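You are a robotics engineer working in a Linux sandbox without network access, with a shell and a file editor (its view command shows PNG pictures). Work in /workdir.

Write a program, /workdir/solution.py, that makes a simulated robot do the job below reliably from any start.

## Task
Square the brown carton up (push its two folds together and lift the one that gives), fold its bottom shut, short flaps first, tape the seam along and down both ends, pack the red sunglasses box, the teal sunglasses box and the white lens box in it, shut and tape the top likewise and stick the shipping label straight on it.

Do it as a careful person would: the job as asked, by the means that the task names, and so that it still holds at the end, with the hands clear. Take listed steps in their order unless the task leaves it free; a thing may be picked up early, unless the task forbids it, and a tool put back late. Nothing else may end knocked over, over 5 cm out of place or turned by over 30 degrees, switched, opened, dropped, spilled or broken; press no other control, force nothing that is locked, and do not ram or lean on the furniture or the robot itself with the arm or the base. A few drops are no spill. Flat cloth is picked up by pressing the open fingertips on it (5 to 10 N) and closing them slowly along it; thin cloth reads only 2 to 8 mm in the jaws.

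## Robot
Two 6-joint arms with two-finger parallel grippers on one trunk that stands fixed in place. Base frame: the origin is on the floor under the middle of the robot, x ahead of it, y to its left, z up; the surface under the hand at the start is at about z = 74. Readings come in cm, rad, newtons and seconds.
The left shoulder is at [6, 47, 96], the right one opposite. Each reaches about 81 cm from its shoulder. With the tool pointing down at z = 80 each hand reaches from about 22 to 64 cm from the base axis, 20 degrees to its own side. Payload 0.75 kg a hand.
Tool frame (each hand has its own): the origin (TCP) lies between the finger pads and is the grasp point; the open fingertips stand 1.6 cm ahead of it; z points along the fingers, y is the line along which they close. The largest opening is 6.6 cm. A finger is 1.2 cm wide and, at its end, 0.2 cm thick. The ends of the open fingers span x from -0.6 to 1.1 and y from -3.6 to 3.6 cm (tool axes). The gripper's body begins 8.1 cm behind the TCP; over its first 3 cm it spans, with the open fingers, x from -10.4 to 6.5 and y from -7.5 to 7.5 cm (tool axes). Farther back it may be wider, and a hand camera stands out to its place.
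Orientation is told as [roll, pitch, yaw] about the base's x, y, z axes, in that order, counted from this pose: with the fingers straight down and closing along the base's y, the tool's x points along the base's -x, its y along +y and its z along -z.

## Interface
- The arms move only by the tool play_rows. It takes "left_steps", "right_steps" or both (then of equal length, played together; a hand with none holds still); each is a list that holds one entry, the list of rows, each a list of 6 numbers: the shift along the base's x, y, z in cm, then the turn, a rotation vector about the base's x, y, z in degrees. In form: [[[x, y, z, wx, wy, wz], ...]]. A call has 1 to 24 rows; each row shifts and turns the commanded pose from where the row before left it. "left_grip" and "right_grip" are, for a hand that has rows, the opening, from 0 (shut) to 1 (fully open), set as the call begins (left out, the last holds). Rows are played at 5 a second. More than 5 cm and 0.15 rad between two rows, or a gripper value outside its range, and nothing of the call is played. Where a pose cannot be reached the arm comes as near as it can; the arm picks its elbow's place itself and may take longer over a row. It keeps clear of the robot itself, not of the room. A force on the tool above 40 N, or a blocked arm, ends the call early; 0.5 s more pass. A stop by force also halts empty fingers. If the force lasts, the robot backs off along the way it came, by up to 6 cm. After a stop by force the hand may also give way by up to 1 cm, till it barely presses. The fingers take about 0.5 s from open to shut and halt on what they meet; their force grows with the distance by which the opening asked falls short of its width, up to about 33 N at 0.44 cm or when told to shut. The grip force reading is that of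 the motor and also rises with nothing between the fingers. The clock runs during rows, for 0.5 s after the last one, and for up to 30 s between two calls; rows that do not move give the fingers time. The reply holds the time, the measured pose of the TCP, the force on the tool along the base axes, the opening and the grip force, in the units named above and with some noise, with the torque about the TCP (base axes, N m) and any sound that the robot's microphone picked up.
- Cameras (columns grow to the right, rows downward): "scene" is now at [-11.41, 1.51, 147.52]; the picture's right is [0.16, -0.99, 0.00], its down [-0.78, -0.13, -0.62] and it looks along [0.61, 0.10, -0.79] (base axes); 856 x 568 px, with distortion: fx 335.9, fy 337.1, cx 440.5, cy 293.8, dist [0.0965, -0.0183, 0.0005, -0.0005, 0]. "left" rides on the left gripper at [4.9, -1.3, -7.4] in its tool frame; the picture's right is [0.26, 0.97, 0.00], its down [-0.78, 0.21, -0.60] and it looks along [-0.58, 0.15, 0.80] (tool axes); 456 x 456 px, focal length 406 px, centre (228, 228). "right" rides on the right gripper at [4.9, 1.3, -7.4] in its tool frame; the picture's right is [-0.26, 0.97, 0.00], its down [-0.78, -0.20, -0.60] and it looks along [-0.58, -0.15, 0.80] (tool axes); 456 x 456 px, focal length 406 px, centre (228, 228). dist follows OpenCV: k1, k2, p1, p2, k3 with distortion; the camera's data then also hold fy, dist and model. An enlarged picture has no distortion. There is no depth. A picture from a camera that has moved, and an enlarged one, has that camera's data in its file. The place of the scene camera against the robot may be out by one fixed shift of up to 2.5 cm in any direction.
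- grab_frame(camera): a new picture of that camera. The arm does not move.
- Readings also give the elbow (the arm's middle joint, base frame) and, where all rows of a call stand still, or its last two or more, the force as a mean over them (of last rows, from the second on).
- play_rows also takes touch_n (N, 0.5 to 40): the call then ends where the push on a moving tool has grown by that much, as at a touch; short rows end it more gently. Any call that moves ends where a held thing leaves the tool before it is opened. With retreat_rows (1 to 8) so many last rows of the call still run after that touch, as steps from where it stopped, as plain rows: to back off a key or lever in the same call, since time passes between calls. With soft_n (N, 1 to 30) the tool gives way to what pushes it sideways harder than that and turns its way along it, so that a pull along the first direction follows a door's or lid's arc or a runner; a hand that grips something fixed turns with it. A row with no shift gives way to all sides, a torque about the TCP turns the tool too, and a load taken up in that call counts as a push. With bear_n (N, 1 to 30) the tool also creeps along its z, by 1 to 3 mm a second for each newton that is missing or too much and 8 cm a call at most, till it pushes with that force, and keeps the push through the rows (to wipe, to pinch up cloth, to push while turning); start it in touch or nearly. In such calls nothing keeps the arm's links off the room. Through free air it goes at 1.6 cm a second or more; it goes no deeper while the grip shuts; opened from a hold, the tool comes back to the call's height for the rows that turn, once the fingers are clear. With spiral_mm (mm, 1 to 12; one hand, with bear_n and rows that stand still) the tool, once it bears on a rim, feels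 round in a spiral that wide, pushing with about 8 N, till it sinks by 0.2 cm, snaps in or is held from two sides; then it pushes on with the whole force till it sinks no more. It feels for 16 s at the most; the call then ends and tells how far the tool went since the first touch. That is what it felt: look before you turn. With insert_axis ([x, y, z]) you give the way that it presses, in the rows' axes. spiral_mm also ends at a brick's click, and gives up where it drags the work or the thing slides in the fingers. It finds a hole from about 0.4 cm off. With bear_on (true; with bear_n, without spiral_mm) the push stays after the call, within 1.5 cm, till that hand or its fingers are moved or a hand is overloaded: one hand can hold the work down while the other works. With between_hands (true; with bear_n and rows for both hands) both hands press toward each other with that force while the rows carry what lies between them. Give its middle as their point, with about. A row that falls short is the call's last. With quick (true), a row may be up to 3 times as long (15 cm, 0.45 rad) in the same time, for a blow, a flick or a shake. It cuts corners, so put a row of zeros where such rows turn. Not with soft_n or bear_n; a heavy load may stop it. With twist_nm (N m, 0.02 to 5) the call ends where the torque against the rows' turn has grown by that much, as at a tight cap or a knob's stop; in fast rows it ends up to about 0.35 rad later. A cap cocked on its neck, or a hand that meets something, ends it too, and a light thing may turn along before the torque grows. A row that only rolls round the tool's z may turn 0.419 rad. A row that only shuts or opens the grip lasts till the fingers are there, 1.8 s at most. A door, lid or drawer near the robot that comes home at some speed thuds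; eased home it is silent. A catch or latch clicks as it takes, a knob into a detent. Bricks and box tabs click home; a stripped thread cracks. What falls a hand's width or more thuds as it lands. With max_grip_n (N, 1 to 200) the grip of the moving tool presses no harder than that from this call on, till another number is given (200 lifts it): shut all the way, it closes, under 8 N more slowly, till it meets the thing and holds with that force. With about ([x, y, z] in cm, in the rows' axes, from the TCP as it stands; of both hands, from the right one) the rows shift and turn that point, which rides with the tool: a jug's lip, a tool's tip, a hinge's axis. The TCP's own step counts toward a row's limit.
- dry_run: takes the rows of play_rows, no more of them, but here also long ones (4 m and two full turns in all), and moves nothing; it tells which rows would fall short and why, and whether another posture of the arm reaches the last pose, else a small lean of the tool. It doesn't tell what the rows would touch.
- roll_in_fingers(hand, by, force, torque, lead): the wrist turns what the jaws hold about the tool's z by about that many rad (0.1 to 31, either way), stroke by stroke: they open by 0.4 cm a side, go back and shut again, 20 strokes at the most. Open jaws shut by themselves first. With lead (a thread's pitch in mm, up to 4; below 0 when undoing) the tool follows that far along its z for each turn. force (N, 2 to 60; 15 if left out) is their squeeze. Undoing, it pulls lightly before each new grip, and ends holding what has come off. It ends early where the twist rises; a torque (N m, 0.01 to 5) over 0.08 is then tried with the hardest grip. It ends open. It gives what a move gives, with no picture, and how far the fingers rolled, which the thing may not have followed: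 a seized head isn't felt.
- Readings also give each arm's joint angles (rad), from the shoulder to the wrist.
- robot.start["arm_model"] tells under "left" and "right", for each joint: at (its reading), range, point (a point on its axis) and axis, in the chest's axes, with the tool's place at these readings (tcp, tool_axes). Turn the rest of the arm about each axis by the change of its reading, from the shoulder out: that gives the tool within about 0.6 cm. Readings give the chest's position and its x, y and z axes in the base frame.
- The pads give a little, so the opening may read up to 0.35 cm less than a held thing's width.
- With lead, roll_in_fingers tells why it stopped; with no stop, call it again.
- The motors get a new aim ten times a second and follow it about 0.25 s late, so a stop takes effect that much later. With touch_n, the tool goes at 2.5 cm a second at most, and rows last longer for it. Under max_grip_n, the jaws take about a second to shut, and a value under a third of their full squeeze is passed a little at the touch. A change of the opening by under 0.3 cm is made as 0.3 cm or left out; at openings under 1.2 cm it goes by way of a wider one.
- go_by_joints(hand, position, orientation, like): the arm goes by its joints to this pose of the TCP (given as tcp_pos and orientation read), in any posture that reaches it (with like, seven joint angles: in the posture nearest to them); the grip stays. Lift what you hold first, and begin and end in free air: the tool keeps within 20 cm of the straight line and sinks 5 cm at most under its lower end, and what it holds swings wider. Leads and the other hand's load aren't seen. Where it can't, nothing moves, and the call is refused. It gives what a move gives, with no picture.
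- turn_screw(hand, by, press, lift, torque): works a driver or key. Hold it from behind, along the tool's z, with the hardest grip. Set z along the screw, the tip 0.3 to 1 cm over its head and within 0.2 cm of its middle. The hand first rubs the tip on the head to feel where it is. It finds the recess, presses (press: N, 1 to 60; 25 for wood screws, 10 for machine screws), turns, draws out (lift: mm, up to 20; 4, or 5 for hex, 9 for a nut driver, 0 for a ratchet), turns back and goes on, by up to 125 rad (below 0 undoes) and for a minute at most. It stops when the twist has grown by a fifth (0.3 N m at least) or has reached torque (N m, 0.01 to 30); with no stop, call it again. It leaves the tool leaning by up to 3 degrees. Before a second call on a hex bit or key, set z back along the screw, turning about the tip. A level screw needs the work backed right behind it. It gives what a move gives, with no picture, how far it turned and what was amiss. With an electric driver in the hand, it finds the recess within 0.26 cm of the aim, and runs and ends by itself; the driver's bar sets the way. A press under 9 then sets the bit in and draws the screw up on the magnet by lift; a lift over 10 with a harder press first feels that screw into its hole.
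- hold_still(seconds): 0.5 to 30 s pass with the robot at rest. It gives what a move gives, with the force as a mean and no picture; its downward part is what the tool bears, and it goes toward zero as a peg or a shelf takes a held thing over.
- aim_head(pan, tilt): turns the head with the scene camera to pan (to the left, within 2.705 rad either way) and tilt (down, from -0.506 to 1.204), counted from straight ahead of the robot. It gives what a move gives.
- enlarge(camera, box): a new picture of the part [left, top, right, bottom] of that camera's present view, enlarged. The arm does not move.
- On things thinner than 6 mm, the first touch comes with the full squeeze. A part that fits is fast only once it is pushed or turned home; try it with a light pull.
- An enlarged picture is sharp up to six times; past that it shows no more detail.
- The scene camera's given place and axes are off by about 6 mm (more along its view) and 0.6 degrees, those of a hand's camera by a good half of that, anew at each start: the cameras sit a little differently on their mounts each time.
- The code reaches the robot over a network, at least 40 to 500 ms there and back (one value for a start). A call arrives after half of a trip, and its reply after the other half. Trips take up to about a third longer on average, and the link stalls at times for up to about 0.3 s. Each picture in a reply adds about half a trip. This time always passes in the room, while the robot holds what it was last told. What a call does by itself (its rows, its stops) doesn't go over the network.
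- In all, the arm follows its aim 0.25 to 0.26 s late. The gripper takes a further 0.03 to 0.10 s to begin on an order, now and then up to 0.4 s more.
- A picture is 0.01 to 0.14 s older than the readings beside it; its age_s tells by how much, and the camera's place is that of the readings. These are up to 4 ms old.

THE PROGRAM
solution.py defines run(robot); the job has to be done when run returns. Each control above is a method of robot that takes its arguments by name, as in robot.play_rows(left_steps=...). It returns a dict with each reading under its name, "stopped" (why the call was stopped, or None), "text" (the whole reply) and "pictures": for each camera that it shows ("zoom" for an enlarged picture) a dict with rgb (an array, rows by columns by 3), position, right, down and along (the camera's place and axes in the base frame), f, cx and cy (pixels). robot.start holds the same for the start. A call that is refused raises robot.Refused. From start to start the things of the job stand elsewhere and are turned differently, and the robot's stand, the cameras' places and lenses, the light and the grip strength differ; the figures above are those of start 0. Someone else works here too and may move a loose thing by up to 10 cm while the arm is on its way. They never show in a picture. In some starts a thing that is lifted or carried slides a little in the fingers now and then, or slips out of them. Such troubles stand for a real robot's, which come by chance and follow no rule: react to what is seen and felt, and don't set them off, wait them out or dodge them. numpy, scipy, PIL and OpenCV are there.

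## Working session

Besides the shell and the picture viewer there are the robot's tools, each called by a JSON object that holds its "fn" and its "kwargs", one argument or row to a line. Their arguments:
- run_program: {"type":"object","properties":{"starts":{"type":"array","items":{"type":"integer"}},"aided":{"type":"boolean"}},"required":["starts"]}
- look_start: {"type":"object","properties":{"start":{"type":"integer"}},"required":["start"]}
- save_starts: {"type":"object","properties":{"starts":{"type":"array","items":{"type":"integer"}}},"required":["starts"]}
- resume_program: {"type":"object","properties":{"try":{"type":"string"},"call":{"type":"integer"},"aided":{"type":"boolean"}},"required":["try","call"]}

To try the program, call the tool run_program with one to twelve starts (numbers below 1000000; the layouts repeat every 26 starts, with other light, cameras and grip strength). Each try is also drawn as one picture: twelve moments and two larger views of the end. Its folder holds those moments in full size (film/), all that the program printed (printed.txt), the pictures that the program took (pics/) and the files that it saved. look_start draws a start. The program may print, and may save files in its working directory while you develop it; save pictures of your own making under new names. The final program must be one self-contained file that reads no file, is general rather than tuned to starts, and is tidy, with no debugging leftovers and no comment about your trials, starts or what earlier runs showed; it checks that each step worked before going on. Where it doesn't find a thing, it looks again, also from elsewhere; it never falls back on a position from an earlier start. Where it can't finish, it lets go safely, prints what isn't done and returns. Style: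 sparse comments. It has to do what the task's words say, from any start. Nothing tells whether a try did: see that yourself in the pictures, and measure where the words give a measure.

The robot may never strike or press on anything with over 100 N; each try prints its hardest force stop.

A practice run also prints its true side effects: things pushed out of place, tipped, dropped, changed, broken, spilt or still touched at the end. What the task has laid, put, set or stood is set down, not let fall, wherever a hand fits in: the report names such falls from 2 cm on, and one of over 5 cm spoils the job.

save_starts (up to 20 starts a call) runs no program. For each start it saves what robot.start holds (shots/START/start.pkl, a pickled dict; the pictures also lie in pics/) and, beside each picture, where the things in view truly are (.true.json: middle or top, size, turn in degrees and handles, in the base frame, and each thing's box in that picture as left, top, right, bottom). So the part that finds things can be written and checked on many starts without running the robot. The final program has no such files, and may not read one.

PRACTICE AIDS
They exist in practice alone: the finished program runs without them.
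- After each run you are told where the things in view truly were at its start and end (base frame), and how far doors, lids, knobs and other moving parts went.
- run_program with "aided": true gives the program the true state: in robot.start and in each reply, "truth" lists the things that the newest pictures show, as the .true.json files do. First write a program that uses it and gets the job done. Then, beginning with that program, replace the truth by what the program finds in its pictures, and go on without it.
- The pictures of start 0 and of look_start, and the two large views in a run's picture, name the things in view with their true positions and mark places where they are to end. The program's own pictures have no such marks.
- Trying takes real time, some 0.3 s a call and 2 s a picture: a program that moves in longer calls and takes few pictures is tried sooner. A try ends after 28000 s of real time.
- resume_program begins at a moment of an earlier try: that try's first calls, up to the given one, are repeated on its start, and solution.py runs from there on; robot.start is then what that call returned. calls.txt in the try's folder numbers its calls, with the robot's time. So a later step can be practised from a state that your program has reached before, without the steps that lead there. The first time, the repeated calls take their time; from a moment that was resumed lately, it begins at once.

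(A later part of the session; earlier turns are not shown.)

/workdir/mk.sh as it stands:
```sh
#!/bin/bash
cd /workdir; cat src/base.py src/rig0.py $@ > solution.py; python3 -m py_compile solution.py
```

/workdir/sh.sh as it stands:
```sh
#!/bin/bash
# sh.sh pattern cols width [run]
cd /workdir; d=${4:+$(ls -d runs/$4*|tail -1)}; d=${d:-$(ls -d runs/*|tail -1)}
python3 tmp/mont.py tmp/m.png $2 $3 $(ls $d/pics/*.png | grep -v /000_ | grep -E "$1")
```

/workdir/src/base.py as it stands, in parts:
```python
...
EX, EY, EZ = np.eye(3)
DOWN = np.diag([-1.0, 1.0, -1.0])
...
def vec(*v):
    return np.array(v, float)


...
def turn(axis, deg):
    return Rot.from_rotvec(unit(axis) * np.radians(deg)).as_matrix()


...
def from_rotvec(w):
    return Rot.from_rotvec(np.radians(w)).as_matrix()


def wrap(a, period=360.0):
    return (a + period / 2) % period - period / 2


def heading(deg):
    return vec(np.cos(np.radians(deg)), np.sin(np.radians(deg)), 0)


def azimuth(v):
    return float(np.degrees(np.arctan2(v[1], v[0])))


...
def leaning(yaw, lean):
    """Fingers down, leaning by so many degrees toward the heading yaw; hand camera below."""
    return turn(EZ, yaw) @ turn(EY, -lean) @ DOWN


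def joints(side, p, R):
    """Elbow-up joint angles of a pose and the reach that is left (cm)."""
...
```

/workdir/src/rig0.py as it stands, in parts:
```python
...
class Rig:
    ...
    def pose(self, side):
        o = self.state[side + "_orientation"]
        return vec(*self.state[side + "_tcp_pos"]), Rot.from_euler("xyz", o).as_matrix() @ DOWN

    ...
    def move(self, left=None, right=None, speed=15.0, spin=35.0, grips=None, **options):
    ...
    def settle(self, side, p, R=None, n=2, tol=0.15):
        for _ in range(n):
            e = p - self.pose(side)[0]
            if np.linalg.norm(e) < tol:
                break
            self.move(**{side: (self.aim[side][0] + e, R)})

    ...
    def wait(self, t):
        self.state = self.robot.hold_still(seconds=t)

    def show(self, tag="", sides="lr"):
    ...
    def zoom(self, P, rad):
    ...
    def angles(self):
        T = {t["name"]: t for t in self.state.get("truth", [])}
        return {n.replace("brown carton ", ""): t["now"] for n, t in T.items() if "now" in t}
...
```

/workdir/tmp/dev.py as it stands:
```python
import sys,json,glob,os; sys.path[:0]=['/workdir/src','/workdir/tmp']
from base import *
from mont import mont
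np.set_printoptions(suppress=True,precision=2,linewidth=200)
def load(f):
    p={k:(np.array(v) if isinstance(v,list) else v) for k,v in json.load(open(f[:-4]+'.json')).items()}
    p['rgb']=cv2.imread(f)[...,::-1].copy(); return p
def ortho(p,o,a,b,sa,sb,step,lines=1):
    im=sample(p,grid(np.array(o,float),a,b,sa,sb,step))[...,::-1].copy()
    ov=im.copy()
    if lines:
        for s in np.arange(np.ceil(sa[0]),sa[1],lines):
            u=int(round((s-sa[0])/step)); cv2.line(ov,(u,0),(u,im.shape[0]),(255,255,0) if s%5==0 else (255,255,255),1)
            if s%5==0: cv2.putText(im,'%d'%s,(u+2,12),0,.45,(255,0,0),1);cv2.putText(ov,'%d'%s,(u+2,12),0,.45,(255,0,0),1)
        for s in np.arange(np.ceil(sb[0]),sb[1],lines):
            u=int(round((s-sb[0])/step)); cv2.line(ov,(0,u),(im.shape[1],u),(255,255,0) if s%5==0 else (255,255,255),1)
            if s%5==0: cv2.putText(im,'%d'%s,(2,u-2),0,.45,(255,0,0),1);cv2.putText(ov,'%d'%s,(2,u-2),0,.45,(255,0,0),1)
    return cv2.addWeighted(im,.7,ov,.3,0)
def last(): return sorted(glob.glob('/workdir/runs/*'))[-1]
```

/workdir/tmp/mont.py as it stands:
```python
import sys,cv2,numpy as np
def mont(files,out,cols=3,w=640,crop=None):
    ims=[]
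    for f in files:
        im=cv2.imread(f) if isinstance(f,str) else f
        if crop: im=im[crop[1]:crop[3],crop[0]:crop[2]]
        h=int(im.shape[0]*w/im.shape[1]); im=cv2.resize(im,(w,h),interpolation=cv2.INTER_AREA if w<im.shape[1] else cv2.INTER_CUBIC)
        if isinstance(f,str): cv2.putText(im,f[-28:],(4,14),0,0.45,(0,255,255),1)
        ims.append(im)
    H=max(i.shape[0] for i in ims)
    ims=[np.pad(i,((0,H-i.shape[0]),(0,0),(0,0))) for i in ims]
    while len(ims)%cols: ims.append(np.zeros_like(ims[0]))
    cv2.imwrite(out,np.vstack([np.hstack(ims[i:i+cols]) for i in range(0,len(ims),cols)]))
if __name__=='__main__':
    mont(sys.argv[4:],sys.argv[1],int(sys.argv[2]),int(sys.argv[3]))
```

View /workdir/tmp/m.png

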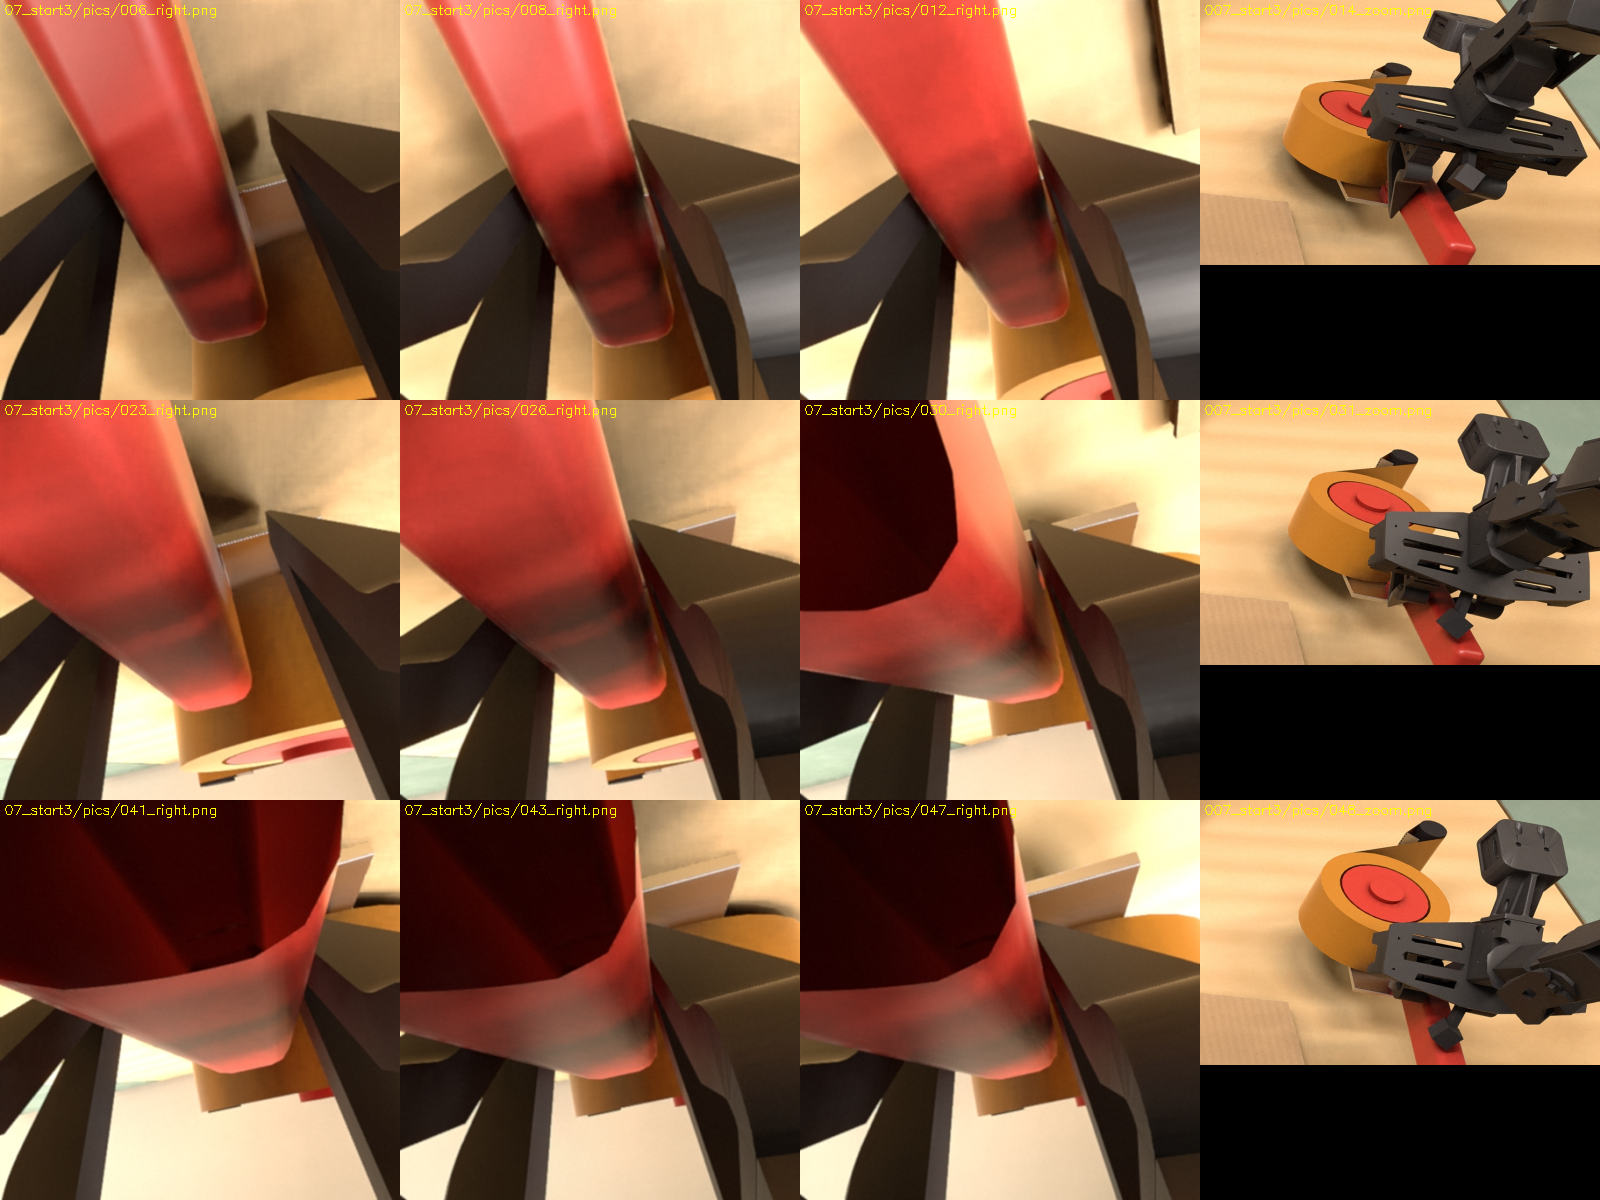

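```bash
cd /workdir
cat > exp/gunlib.py <<'E'
GRIP_P=vec(-4.2,-1.7,-0.8); GRIP_R=leaning(0,42); ROLLER=vec(14.2,-5.1,0)
def gun_axes(travel,elev):
    X=heading(travel); c,s=np.cos(np.radians(elev)),np.sin(np.radians(elev))
    return np.column_stack([-(X*c+EZ*s),EZ*c-X*s,np.cross(EZ,X)])
def gun_pose(roller,travel,elev):
    A=gun_axes(travel,elev)
    return np.array(roller,float)+A@(GRIP_P-ROLLER),A@GRIP_R
def roller_of(g):
    p,R=g.pose('right'); A=R@GRIP_R.T
    return p+A@(ROLLER-GRIP_P)
def take_gun(g,G,yaw):
    A=turn(EZ,yaw); H=G+A@GRIP_P; R=A@GRIP_R
    g.move(right=(H+10*EZ,R),grips={'right':.65}); g.move(right=(H,None),speed=6); g.settle('right',H); g.show('at','r')
    g.move(right=(g.aim['right'][0],None),grips={'right':0})
    g.move(right=(H+20*EZ,None),speed=8); g.show('up','r')
E
cat > exp/e4.py <<'E'
def run(robot):
    g=Rig(robot)
    g.move(left=(vec(36,30,100),DOWN),right=(vec(40,-50,100),DOWN),grips={'left':0})
    take_gun(g,vec(48.1,-55.9,76.9),-10)
    T=200
    g.move(right=gun_pose([45,-20,88],T,50),spin=25); g.show('upright','r')
    g.zoom([42,-20,95],18); print(g.truth.get('red tape gun'))
    g.move(left=(vec(36,-9,85),leaning(-60,30))); g.move(left=(vec(36,-9,75.7),None),speed=5); g.show('hold','l')
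    g.move(right=gun_pose([45,-18,80],T,50))
    g.zoom([45,-18,77],7)
    for z in [78,77,76,75,74]:
        g.move(right=gun_pose([45,-18,z],T,50),speed=4); g.show('dn','r'); print(roller_of(g),g.state['right_moment'])
    g.zoom([45,-18,77],7)
    for d in [3,6,9,12]:
        g.move(right=gun_pose(vec(45,-18,74.5)+d*heading(T),T,50),speed=4); g.show('pull','r'); print(roller_of(g),g.state['right_moment'])
        g.zoom([41,-19,77],9)
E
./mk.sh exp/gunlib.py exp/e4.py
```

```text
(no output)
```

{"fn": "run_program", "kwargs": {
  "starts": [3],
  "aided": true
}}

```text
start 3: the program ran to its end; ended at 37 s after 28 calls; force stops 0; side effects: parcel left is still touched; parcel gun is still touched; picture: runs/008_start3/film.png
truly, at the start (base frame, cm): brown carton middle [36.1, -19.7, 74.2], turned -96.0 degrees; red sunglasses box middle [41.6, 1.4, 76.1], turned -11.0 degrees; brown carton inside top [31.7, -19.2, 82.8], turned -96.0 degrees; teal sunglasses box middle [32.8, 22.2, 76.1], turned 84.0 degrees; white lens box middle [60.5, -5.2, 76.0], turned 81.0 degrees; shipping label middle [50.1, 18.3, 81.5], turned -101.0 degrees; brown carton left wall middle [36.5, -16.2, 74.9], turned to 2.0 degrees (shut 90.0, open 0.0); brown carton left top flap middle [45.4, -17.2, 74.9], turned to 0.0 degrees (shut 90.0, open 0.0); brown carton left bottom flap middle [27.6, -15.2, 74.9], turned to 0.0 degrees (shut 90.0, open 0.0); brown carton front top flap middle [45.4, -20.7, 74.2], turned to 0.0 degrees (shut 90.0, open 0.0); brown carton front bottom flap middle [26.8, -18.6, 74.2], turned to 0.0 degrees (shut 90.0, open 0.0); brown carton back wall middle [34.2, -36.6, 75.2], turned to 178.0 degrees (shut 90.0, open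 0.0); brown carton back top flap middle [43.6, -37.6, 75.2], turned to 0.0 degrees (shut 90.0, open 0.0); brown carton back bottom flap middle [24.9, -35.5, 75.2], turned to 0.0 degrees (shut 90.0, open 0.0); label feeder middle [52.7, 17.8, 77.7], turned -101.0 degrees; carton leaflet middle [76.3, -23.7, 87.3], turned -88.0 degrees
truly, at the end (base frame, cm): brown carton middle [36.1, -19.7, 74.2], turned -96.0 degrees; red sunglasses box middle [41.6, 1.4, 76.1], turned -11.0 degrees; brown carton inside top [31.7, -19.2, 82.8], turned -96.0 degrees; teal sunglasses box middle [32.8, 22.2, 76.1], turned 84.0 degrees; white lens box middle [60.5, -5.2, 76.0], turned 81.0 degrees; shipping label middle [50.1, 18.3, 81.5], turned -101.0 degrees; red tape gun middle [29.5, -24.2, 89.6], turned 13.0 degrees; brown carton left wall middle [36.5, -16.2, 74.9], turned to 2.0 degrees (shut 90.0, open 0.0); brown carton left bottom flap middle [27.6, -15.2, 74.9], turned to 0.0 degrees (shut 90.0, open 0.0); brown carton front bottom flap middle [26.8, -18.6, 74.2], turned to 0.0 degrees (shut 90.0, open 0.0); brown carton left top flap middle [45.4, -17.2, 74.8], turned to 0.2 degrees (shut 90.0, open 0.0); brown carton front top flap middle [45.4, -20.7, 74.2], turned to 0.0 degrees (shut 90.0, open 0.0); brown carton back bottom flap middle [24.9, -35.5, 75.2], turned to 0.0 degrees (shut 90.0, open 0.0); brown carton back wall middle [34.2, -36.6, 75.2], turned to 178.0 degrees (shut 90.0, open 0.0); brown carton back top flap middle [43.6, -37.6, 75.2], turned to 0.0 degrees (shut 90.0, open 0.0); label feeder middle [52.7, 17.8, 77.7], turned -101.0 degrees
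truly, parts that move: brown carton left wall turns from 90 (shut) to 0 (open) degrees: 2 at the start, 2 to 2 on the way, 2 at the end; brown carton left top flap turns from 90 (shut) to 0 (open) degrees: 0 at the start, 0 to 0.3 on the way, 0.2 at the end; brown carton left bottom flap turns from 90 (shut) to 0 (open) degrees: 0 at the start, 0 to 0 on the way, 0 at the end; brown carton front top flap turns from 90 (shut) to 0 (open) degrees: 0 at the start, 0 to 0 on the way, 0 at the end; brown carton front bottom flap turns from 90 (shut) to 0 (open) degrees: 0 at the start, 0 to 0 on the way, 0 at the end; brown carton back wall turns from 90 (shut) to 0 (open) degrees: 178 at the start, 178 to 178 on the way, 178 at the end; brown carton back top flap turns from 90 (shut) to 0 (open) degrees: 0 at the start, 0 to 0 on the way, 0 at the end; brown carton back bottom flap turns from 90 (shut) to 0 (open) degrees: 0 at the start, 0 to 0 on the way, 0 at the end
at t=9 | r p[ 43.7 -56.9  76. ] e[-0.59 -0.19 -0.36] r[ 0.2  0.4 -0.7] F[-4.1 -0.8  4.2] g4.29 q[ 164.   21. -171.]
up t=14 | r p[ 42.9 -56.7  94. ] e[-0.79  0.15 -2.15] r[ 0.8  2.7 -0.1] F[ 0.4  0.1 -7.4] g2.21 q[ 16.  23. -22.]
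upright t=18 | r p[ 35.9 -22.8 103.7] e[-0.12 -0.42 -0.57] r[-1.5  1.1 -0.1] F[-0.7  0.3 -2.4] g2.18 q[66. 57. 33.]
{'name': 'red tape gun', 'centre': [40.0, -22.3, 101.9], 'size': [30.7, 12.5, 5.8], 'yaw': 13.0, 'tilt': 87, 'foot_top_z': [85.7, 118.1], 'handles': [[33.3, -24.1, 108.3]]}
hold t=24 | l p[36.  -8.7 76.6] e[-0.03  0.27  0.85] r[-0.5  0.8 -0.5] F[ 0.1 -0.6  1.1] g0.00 q[ 1. 29.  1.]
dn t=27 | r p[ 35.7 -20.7  93.8] e[-0.38 -0.27 -0.47] r[-1.   1.4 -0. ] F[-0.1  1.  -2.2] g2.18 q[83. 48.  9.]
[ 44.21 -18.57  77.27] [-0.02, 0.25, 0.1]
dn t=28 | r p[ 35.8 -20.7  92.8] e[-0.23 -0.28 -0.45] r[-1.   1.4 -0.2] F[ 0.4  0.  -2.3] g2.18 q[85. 48.  6.]
[ 44.36 -18.6   76.29] [-0.02, 0.26, 0.03]
dn t=29 | r p[ 36.  -20.6  92.2] e[-0.07 -0.22 -0.07] r[-0.7  0.4  0. ] F[0.8 0.  2. ] g2.18 q[88. 48.  2.]
[ 44.82 -18.41  75.84] [0.09, -0.05, 0.07]
dn t=30 | r p[ 36.2 -20.5  91.7] e[ 0.13 -0.11  0.41] r[-0.3 -1.2  0.4] F[ 0.  -0.3  7.5] g2.21 q[90. 48. -2.]
[ 45.45 -18.14  75.59] [0.13, -0.52, -0.07]
dn t=31 | r p[ 36.4 -20.5  90.8] e[ 0.29 -0.06  0.47] r[-0.3 -1.5  0.6] F[0.2 1.5 7.9] g2.31 q[92. 48. -5.]
[ 45.69 -18.05  74.7 ] [0.19, -0.63, -0.01]
pull t=32 | r p[ 33.4 -21.5  90.2] e[ 0.11 -0.06 -0.53] r[-0.9 -0.3  0.6] F[2.6 1.5 1.2] g2.47 q[93. 48. -7.]
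[ 42.35 -19.23  73.98] [0.27, -0.65, 0.05]
pull t=34 | r p[ 30.6 -22.6  90.3] e[ 0.13 -0.19 -0.47] r[-0.9 -0.3  0.6] F[3.  1.8 1. ] g2.47 q[94. 48. -9.]
[ 39.55 -20.41  74.04] [0.16, -0.63, 0.02]
pull t=36 | r p[ 27.8 -23.7  90.4] e[ 0.16 -0.18 -0.4 ] r[-1.1 -0.2  0.6] F[4.  1.8 1.3] g2.47 q[ 95.  48. -10.]
[ 36.72 -21.47  74.08] [0.14, -0.59, 0.04]
pull t=37 | r p[ 24.9 -24.7  90.4] e[ 0.14 -0.19 -0.39] r[-0.9 -0.3  0.5] F[3.5 0.9 0.4] g2.47 q[ 96.  48. -12.]
[ 33.93 -22.49  74.12] [0.1, -0.52, -0.01]
```

```bash
cd /workdir; ./sh.sh 'right|zoom' 3 600
```

```text
(no output)
```

View /workdir/tmp/m.png

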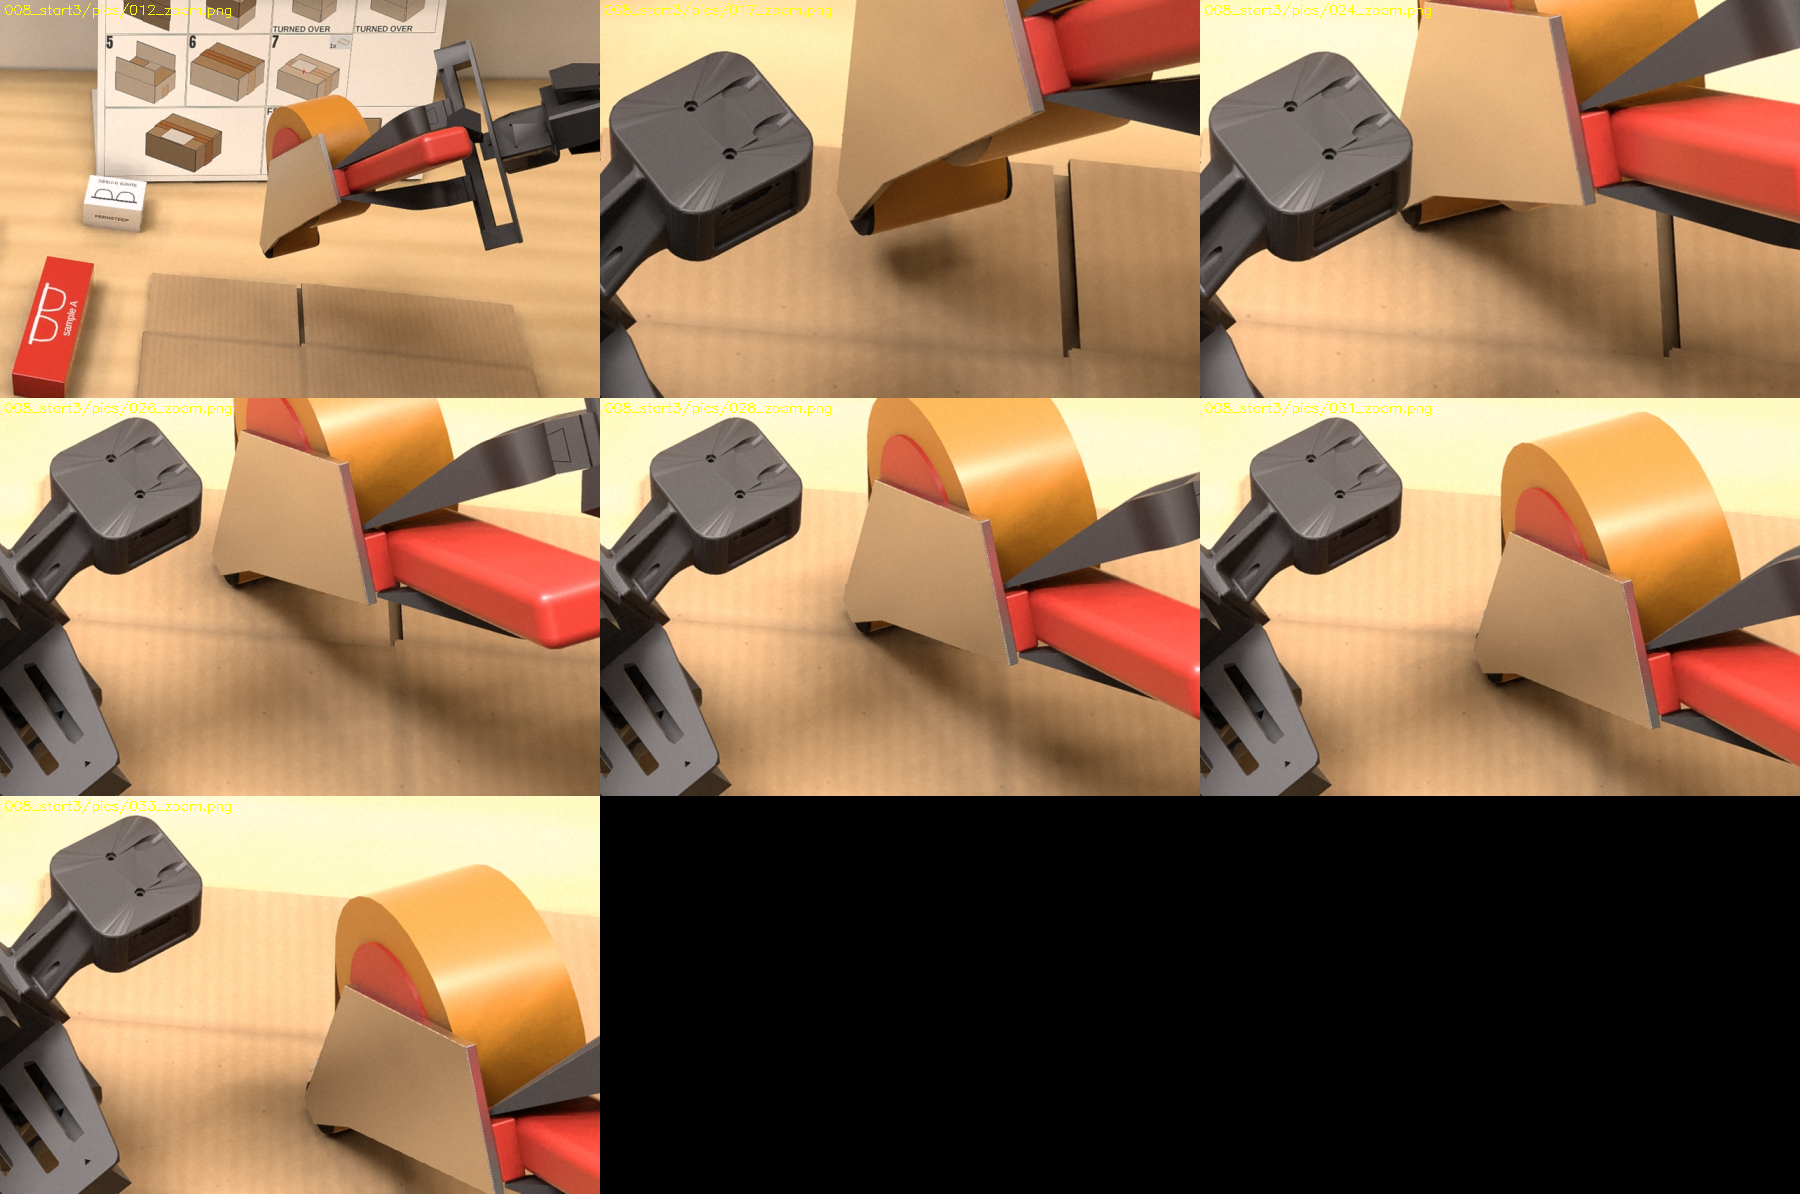

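```bash
cd /workdir; sed -n 8,18p runs/008_start3/calls.txt | tr '\n' ';'; cat >> exp/gunlib.py <<'E'
def gun_truth(g):
    t={x['name']:x for x in g.state.get('truth',[])}.get('red tape gun') or g.truth.get('red tape gun')
    if not t: return None
    c=vec(*t['centre']); h=vec(*t['handles'][0]); A0=g.pose('right')[1]@GRIP_R.T
    def res(w):
        A=from_rotvec(w)@A0
        return np.r_[(A@vec(-9.4,-1.75,0)+c-h)/.05,wrap(azimuth(A[:,0])-t['yaw'])*np.hypot(*A[:2,0])/.4,(np.degrees(np.arccos(A[2,2]))-t['tilt'])/.4,w/20]
    w=least_squares(res,np.zeros(3)).x; A=from_rotvec(w)@A0
    print('   gun err(gunframe)',A0.T@w,'roller',c+A@ROLLER,'read',roller_of(g),'axis',A[:,2],'M',g.state['right_moment'])
    return c,A
E
cat > exp/e5.py <<'E'
def run(robot):
    g=Rig(robot)
    T=200
    for e,P in [(88,vec(47,-22,0)),(70,vec(46,-30,0)),(15,vec(48,-17,0))]:
        g.move(right=gun_pose(P+80*EZ,T,e)); g.show('over%d'%e,'r')
        g.zoom(P+77*EZ,9); gun_truth(g)
        for z in [76,75,74]:
            g.move(right=gun_pose(P+z*EZ,T,e),speed=4); g.show('dn','r')
        g.zoom(P+77*EZ,9); gun_truth(g)
        g.move(right=gun_pose(P+74*EZ+8*heading(T),T,e),speed=4); g.show('pull','r')
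        g.zoom(P+77*EZ,9); gun_truth(g)
        g.move(right=gun_pose(P+80*EZ+10*heading(T),T,e),speed=4); g.show('lift','r')
        g.zoom(P+77*EZ,9)
E
./mk.sh exp/gunlib.py exp/e5.py
```

```text
8 17.8 s play_rows;9 17.9 s grab_frame;10 18.1 s enlarge;11 21.5 s play_rows;12 24.1 s play_rows;13 25.3 s play_rows;14 25.4 s enlarge;15 26.6 s play_rows;16 27.6 s play_rows;17 28.6 s play_rows;18 29.5 s play_rows;
```

{"fn": "resume_program", "kwargs": {
  "try": "008_start3",
  "call": 14,
  "aided": true
}}

```text
start 3: the program ran to its end; ended at 56 s after 31 calls; force stops 0; side effects: parcel left is still touched; parcel gun is still touched; picture: runs/009_start3/film.png
truly, at the start (base frame, cm): brown carton middle [36.1, -19.7, 74.2], turned -96.0 degrees; red sunglasses box middle [41.6, 1.4, 76.1], turned -11.0 degrees; brown carton inside top [31.7, -19.2, 82.8], turned -96.0 degrees; teal sunglasses box middle [32.8, 22.2, 76.1], turned 84.0 degrees; white lens box middle [60.5, -5.2, 76.0], turned 81.0 degrees; shipping label middle [50.1, 18.3, 81.5], turned -101.0 degrees; brown carton left wall middle [36.5, -16.2, 74.9], turned to 2.0 degrees (shut 90.0, open 0.0); brown carton left top flap middle [45.4, -17.2, 74.9], turned to 0.0 degrees (shut 90.0, open 0.0); brown carton left bottom flap middle [27.6, -15.2, 74.9], turned to 0.0 degrees (shut 90.0, open 0.0); brown carton front top flap middle [45.4, -20.7, 74.2], turned to 0.0 degrees (shut 90.0, open 0.0); brown carton front bottom flap middle [26.8, -18.6, 74.2], turned to 0.0 degrees (shut 90.0, open 0.0); brown carton back wall middle [34.2, -36.6, 75.2], turned to 178.0 degrees (shut 90.0, open 0.0); brown carton back top flap middle [43.6, -37.6, 75.2], turned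 to 0.0 degrees (shut 90.0, open 0.0); brown carton back bottom flap middle [24.9, -35.5, 75.2], turned to 0.0 degrees (shut 90.0, open 0.0); label feeder middle [52.7, 17.8, 77.7], turned -101.0 degrees; carton leaflet middle [76.3, -23.7, 87.3], turned -88.0 degrees
truly, at the end (base frame, cm): brown carton middle [36.1, -19.7, 74.2], turned -96.0 degrees; red sunglasses box middle [41.6, 1.4, 76.1], turned -11.0 degrees; brown carton inside top [31.7, -19.2, 82.8], turned -96.0 degrees; teal sunglasses box middle [32.8, 22.2, 76.1], turned 84.0 degrees; white lens box middle [60.5, -5.2, 76.0], turned 81.0 degrees; shipping label middle [50.1, 18.3, 81.5], turned -101.0 degrees; red tape gun middle [31.6, -24.9, 83.8], turned -8.0 degrees; brown carton left wall middle [36.5, -16.2, 74.9], turned to 2.0 degrees (shut 90.0, open 0.0); brown carton left bottom flap middle [27.6, -15.2, 74.9], turned to 0.0 degrees (shut 90.0, open 0.0); brown carton front bottom flap middle [26.8, -18.7, 74.2], turned to 0.0 degrees (shut 90.0, open 0.0); brown carton left top flap middle [45.5, -17.2, 74.8], turned to 0.3 degrees (shut 90.0, open 0.0); brown carton back bottom flap middle [24.9, -35.5, 75.2], turned to 0.0 degrees (shut 90.0, open 0.0); brown carton front top flap middle [45.4, -20.8, 74.2], turned to 0.0 degrees (shut 90.0, open 0.0); brown carton back wall middle [34.2, -36.6, 75.2], turned to 178.0 degrees (shut 90.0, open 0.0); brown carton back top flap middle [43.5, -37.7, 75.1], turned to 0.5 degrees (shut 90.0, open 0.0); label feeder middle [52.7, 17.8, 77.7], turned -101.0 degrees
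truly, parts that move: brown carton left wall turns from 90 (shut) to 0 (open) degrees: 2 at the start, 2 to 2 on the way, 2 at the end; brown carton left top flap turns from 90 (shut) to 0 (open) degrees: 0 at the start, 0 to 0.4 on the way, 0.3 at the end; brown carton left bottom flap turns from 90 (shut) to 0 (open) degrees: 0 at the start, 0 to 0 on the way, 0 at the end; brown carton front top flap turns from 90 (shut) to 0 (open) degrees: 0 at the start, 0 to 0 on the way, 0 at the end; brown carton front bottom flap turns from 90 (shut) to 0 (open) degrees: 0 at the start, 0 to 0 on the way, 0 at the end; brown carton back wall turns from 90 (shut) to 0 (open) degrees: 178 at the start, 178 to 178 on the way, 178 at the end; brown carton back top flap turns from 90 (shut) to 0 (open) degrees: 0 at the start, 0 to 0.6 on the way, 0.5 at the end; brown carton back bottom flap turns from 90 (shut) to 0 (open) degrees: 0 at the start, 0 to 0 on the way, 0 at the end
 g2.18 q[49. 77. 66.]
over70 t=37 | r p[ 43.  -30.3  96.9] e[ 0.2  -0.03 -1.54] r[-0.7  2.5  0.3] F[ 3.9  0.5 -5.1] g2.18 q[53. 75. 42.]
   gun err(gunframe) [ 1.82 -5.11 -1.26] roller [ 45.54 -31.61  79.28] read [ 45.39 -30.24  78.33] axis [ 0.29 -0.95  0.07] M [-0.01, 0.21, 0.08]
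dn t=39 | r p[ 43.  -30.4  94.3] e[ 0.13 -0.11 -0.12] r[-0.3  0.1 -0. ] F[ 0.7  0.1 -2.8] g2.18 q[55. 70. 36.]
dn t=40 | r p[ 43.1 -30.2  93.9] e[0.29 0.11 0.49] r[ 0.6 -0.9  0.2] F[0.3 0.  4.3] g2.18 q[57. 69. 34.]
dn t=41 | r p[ 43.4 -30.   93.8] e[0.6  0.31 1.37] r[ 1.6 -1.7  0.1] F[-2.   1.  12.6] g2.18 q[58. 69. 32.]
   gun err(gunframe) [ 0.33 -6.37 -1.64] roller [ 47.31 -31.07  76.47] read [ 47.16 -29.19  75.49] axis [ 0.3  -0.95  0.09] M [0.03, 0.05, 0.1]
pull t=44 | r p[ 35.7 -32.9  91.8] e[ 0.41  0.18 -0.68] r[0.5 0.8 0.1] F[ 3.4 -0.5 -2.5] g2.21 q[57. 68. 25.]
   gun err(gunframe) [  3.83 -30.77  -2.17] roller [ 39.79 -40.6   77.06] read [ 38.62 -32.39  73.27] axis [ 0.09 -0.89  0.45] M [-0.15, 0.0, -0.01]
lift t=46 | r p[ 33.6 -33.6  97.2] e[ 0.14  0.16 -1.2 ] r[ 0.3  1.9 -0.1] F[ 0.4  0.8 -5.8] g2.18 q[53. 76. 34.]
over15 t=48 | r p[ 32.2 -22.1  88.1] e[ 0.38 -0.09  0.05] r[-0.3  0.7  0.2] F[ 0.9  0.  -2.3] g2.18 q[128.  75. -73.]
   gun err(gunframe) [  1.63 -31.11  -1.52] roller [ 48.35 -26.53  80.87] read [ 48.26 -17.08  79.83] axis [-0.18 -0.98  0.12] M [-0.02, 0.28, 0.01]
dn t=50 | r p[ 31.9 -22.1  83.9] e[ 0.08 -0.1  -0.14] r[-0.3  1.1 -0.1] F[-1.1 -1.1 -1.1] g2.18 q[130.  81. -80.]
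dn t=51 | r p[ 32.  -22.   83.2] e[ 0.18 -0.01  0.11] r[-0.2 -1.2  0.3] F[-0.4 -1.   1.1] g2.18 q[131.  84. -84.]
dn t=52 | r p[ 32.1 -22.   82.2] e[0.28 0.02 0.19] r[-0.2 -2.1  0.4] F[0.6 0.  1. ] g2.24 q[131.  85. -86.]
   gun err(gunframe) [  1.37 -31.71   1.21] roller [ 49.02 -26.56  76.47] read [ 48.52 -16.89  74.77] axis [-0.19 -0.98  0.1 ] M [-0.17, -0.46, 0.05]
pull t=54 | r p[ 27.3 -23.7  82.3] e[0. 0. 0.] r[0. 0. 0.] F[2.1 1.7 0.9] g2.24 q[131.  94. -96.] right hand out of reach, approached as far as the arm can: row 8 (row 8: the arm would meet the robot's body; short by 0.8 cm and 0.0 rad)
   gun err(gunframe) [  3.32 -27.61   1.61] roller [ 44.55 -26.97  76.34] read [ 43.75 -18.57  75.03] axis [-0.13 -0.99  0.05] M [-0.03, -0.39, 0.11]
lift t=55 | r p[ 27.3 -23.7  82.3] e[0. 0. 0.] r[0. 0. 0.] F[2.7 1.8 1.3] g2.24 q[131.  94. -96.] right hand out of reach, approached as far as the arm can: row 1 (row 1: the arm would meet the robot's body; short by 0.8 cm and 0.0 rad)
```

```bash
cd /workdir; ls -d runs/* | tail -1; ./sh.sh 'right|zoom' 4 470
```

```text
runs/009_start3
```

View /workdir/tmp/m.png

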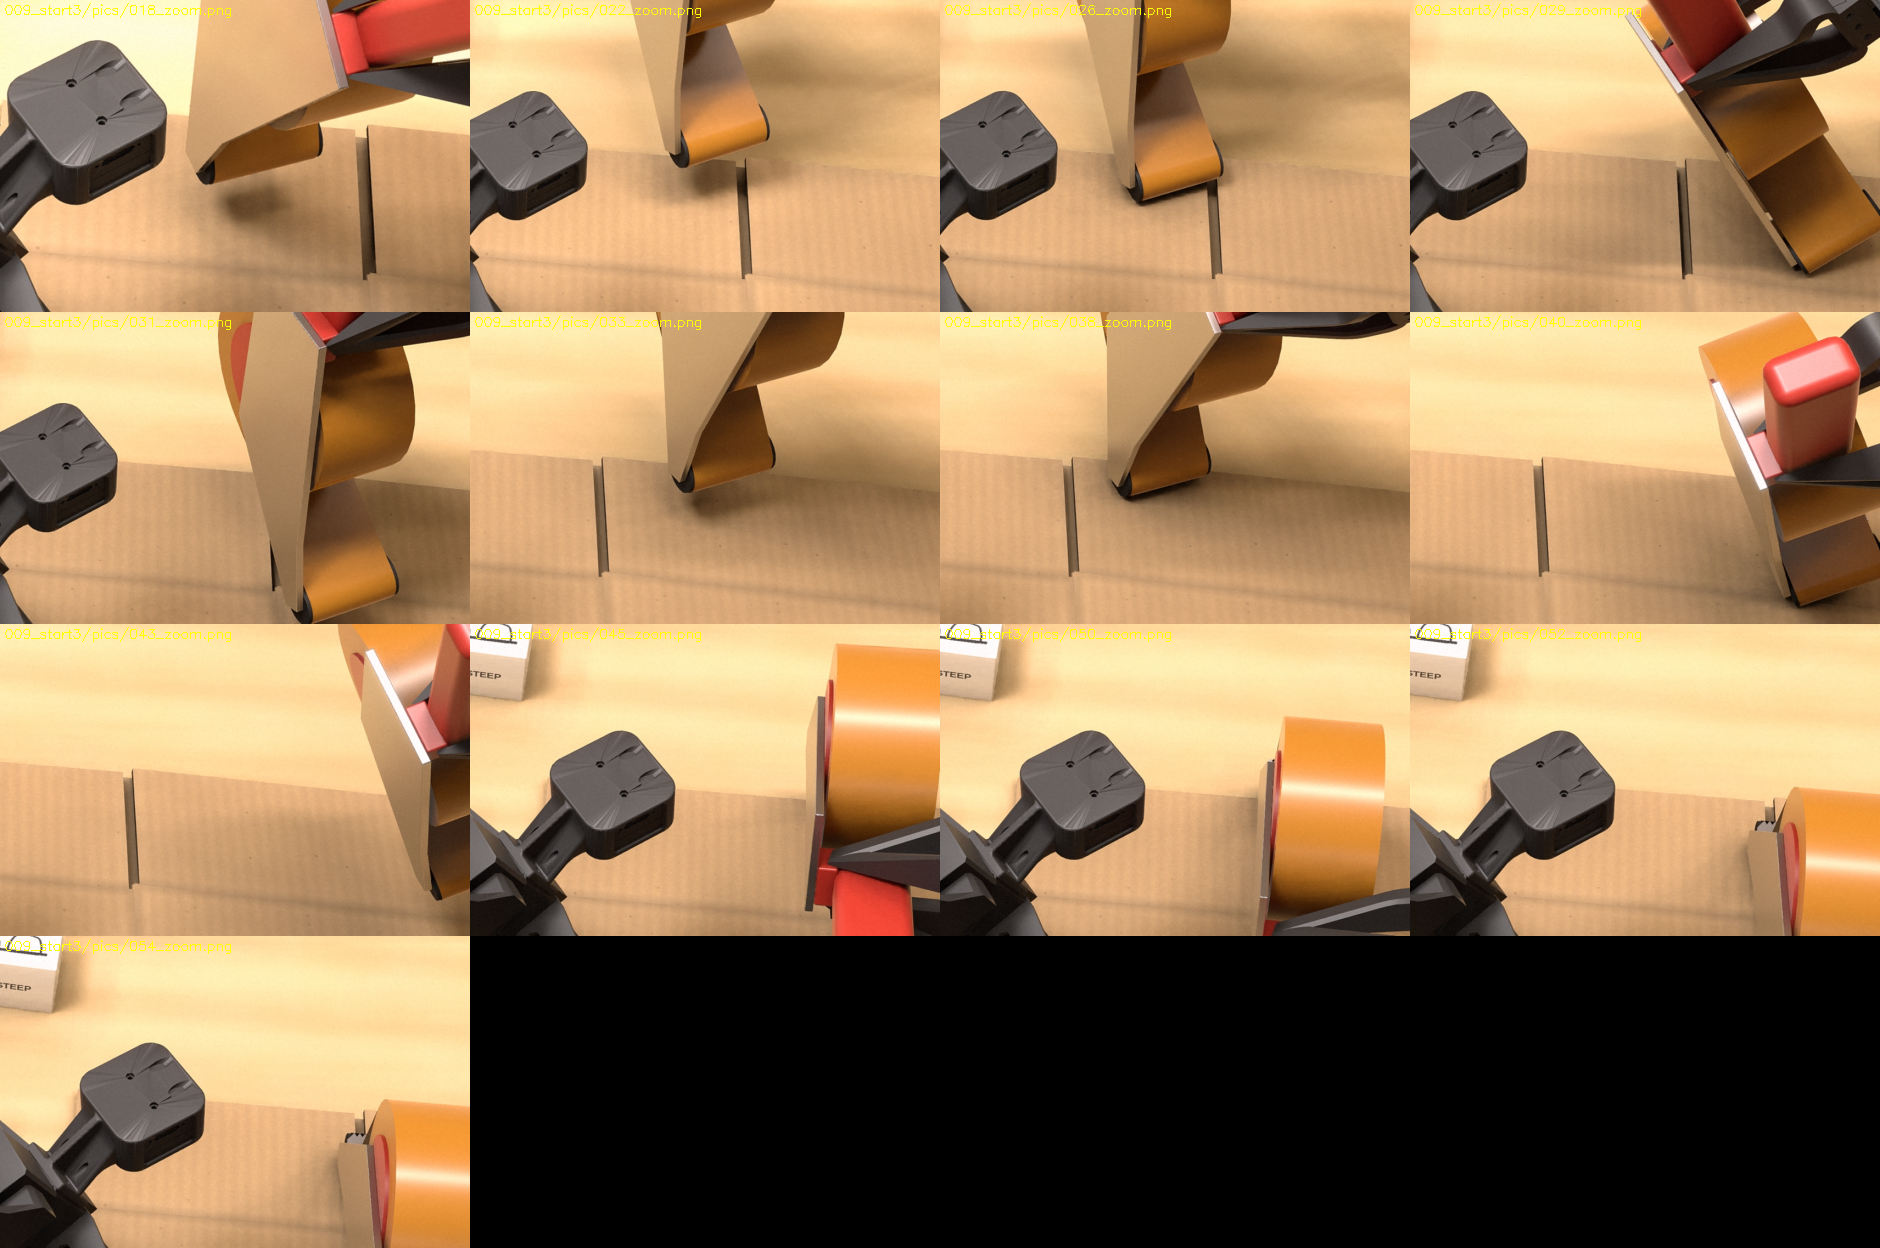

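```bash
cd /workdir
cat >> src/base.py <<'E'


LIMITS = np.array([[-175, 175], [-104, 70], [2, 178], [-175, 175], [-105, 126], [-175, 175]], float)


def posture(side, p, R, like):
    """Joint angles (degrees) of a pose, in the wrist posture nearest to like, and the reach left."""
    q, spare = joints(side, p, R)
    q = np.degrees(q)
    both = [q, q * [1, 1, 1, 1, -1, 1] + [0, 0, 0, 180, 0, 180]]
    for c in both:
        c[[3, 5]] = like[[3, 5]] + wrap(c[[3, 5]] - like[[3, 5]])
    return min(both, key=lambda c: np.abs(c - like)[3:].sum()), spare


def tip(p, R, ahead=1.6):
    return np.asarray(p, float) - ahead * R[:, 2], R
E
cat >> src/rig0.py <<'E'


def trace(side, path, flip=False):
    q = np.degrees(joints(side, *path[0])[0])
    if flip:
        q = wrap(q * [1, 1, 1, 1, -1, 1] + [0, 0, 0, 180, 0, 180])
    out = []
    for p, R in path:
        q, spare = posture(side, p, R, q)
        out.append(np.r_[q, spare])
    return np.array(out)


def like7(side, q):
    s = -1 if side == "left" else 1
    return np.radians([s * q[0], q[1], 0, q[2], q[3], q[4], s * q[5]]).tolist()
E
cat > exp/e6.py <<'E'
def run(robot):
    g=Rig(robot)
    C=vec(36.1,-19.7,74); yaw=-96; a=heading(yaw); b=heading(yaw+90)
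    Lf=C-12.2*a; H=C+12*a+.4*EZ
    RL=leaning(yaw,45); RR=leaning(yaw+180,45)
    g.move(left=tip(Lf-3*a+14*EZ,RL),right=tip(H+20*a+14*EZ,RR),grips={'left':0,'right':0}); g.show('over')
    g.move(left=tip(Lf-1.2*a+.2*EZ,RL),right=tip(H+19*a-.2*EZ,RR),speed=8); g.show('down')
    g.zoom(C+8*a,16)
    g.move(left=tip(Lf-.2*a+.2*EZ,RL),right=tip(H+16*a-.2*EZ,RR),speed=3); g.show('push')
    g.zoom(C+8*a,16); print(g.angles())
    def arc(t,r=15.6): return tip(H+r*(np.cos(np.radians(t))*a+np.sin(np.radians(t))*EZ),RR)
    for ts in [(5,10),(20,30),(40,50,60),(70,80,90)]:
        g.move(right=[arc(t) for t in ts],speed=5); g.show('arc%d'%ts[-1])
        g.zoom(C+8*a+6*EZ,18); print(g.angles())
    g.move(right=tip(H+14*EZ+15*a,RR),speed=5); g.zoom(C+8*a+6*EZ,18); print(g.angles())
    g.wait(10); g.zoom(C+8*a+6*EZ,18); print(g.angles())
E
./mk.sh exp/e6.py; cat > tmp/t.py <<'E'
exec(open('/workdir/solution.py').read())
C=vec(36.1,-19.7,74); yaw=-96; a=heading(yaw); H=C+12*a+.4*EZ
RL=leaning(yaw,45); RR=leaning(yaw+180,45)
print(trace('left',[tip(C-15*a+14*EZ,RL),tip(C-12*a,RL)]))
print(trace('right',[tip(H+20*a+14*EZ,RR)]+[tip(H+15.6*(np.cos(np.radians(t))*a+np.sin(np.radians(t))*EZ),RR) for t in range(0,130,20)]))
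E
python3 tmp/t.py
```

```text
[[-47.73  36.28  80.16 -51.25  42.59  80.94  10.61]
 [-50.22  55.46  73.33 -64.45  34.17  95.99   8.66]]
[[ -38.08    8.91  125.61   37.98   76.82 -141.65   27.72]
 [ -30.91   31.86  130.83   52.35   54.1  -160.53   30.07]
 [ -29.25   20.74  133.07   49.11   59.25 -151.85   31.1 ]
 [ -24.24   10.66  134.66   48.97   62.9  -142.63   31.84]
 [ -16.      3.08  135.37   51.15   63.4  -133.07   32.17]
 [  -5.33   -0.6   135.1    54.81   59.91 -124.47   32.04]
 [   5.95    0.35  133.88   59.68   53.26 -118.98   31.47]
 [  15.78    5.55  131.89   66.54   45.71 -118.66   30.56]]
```

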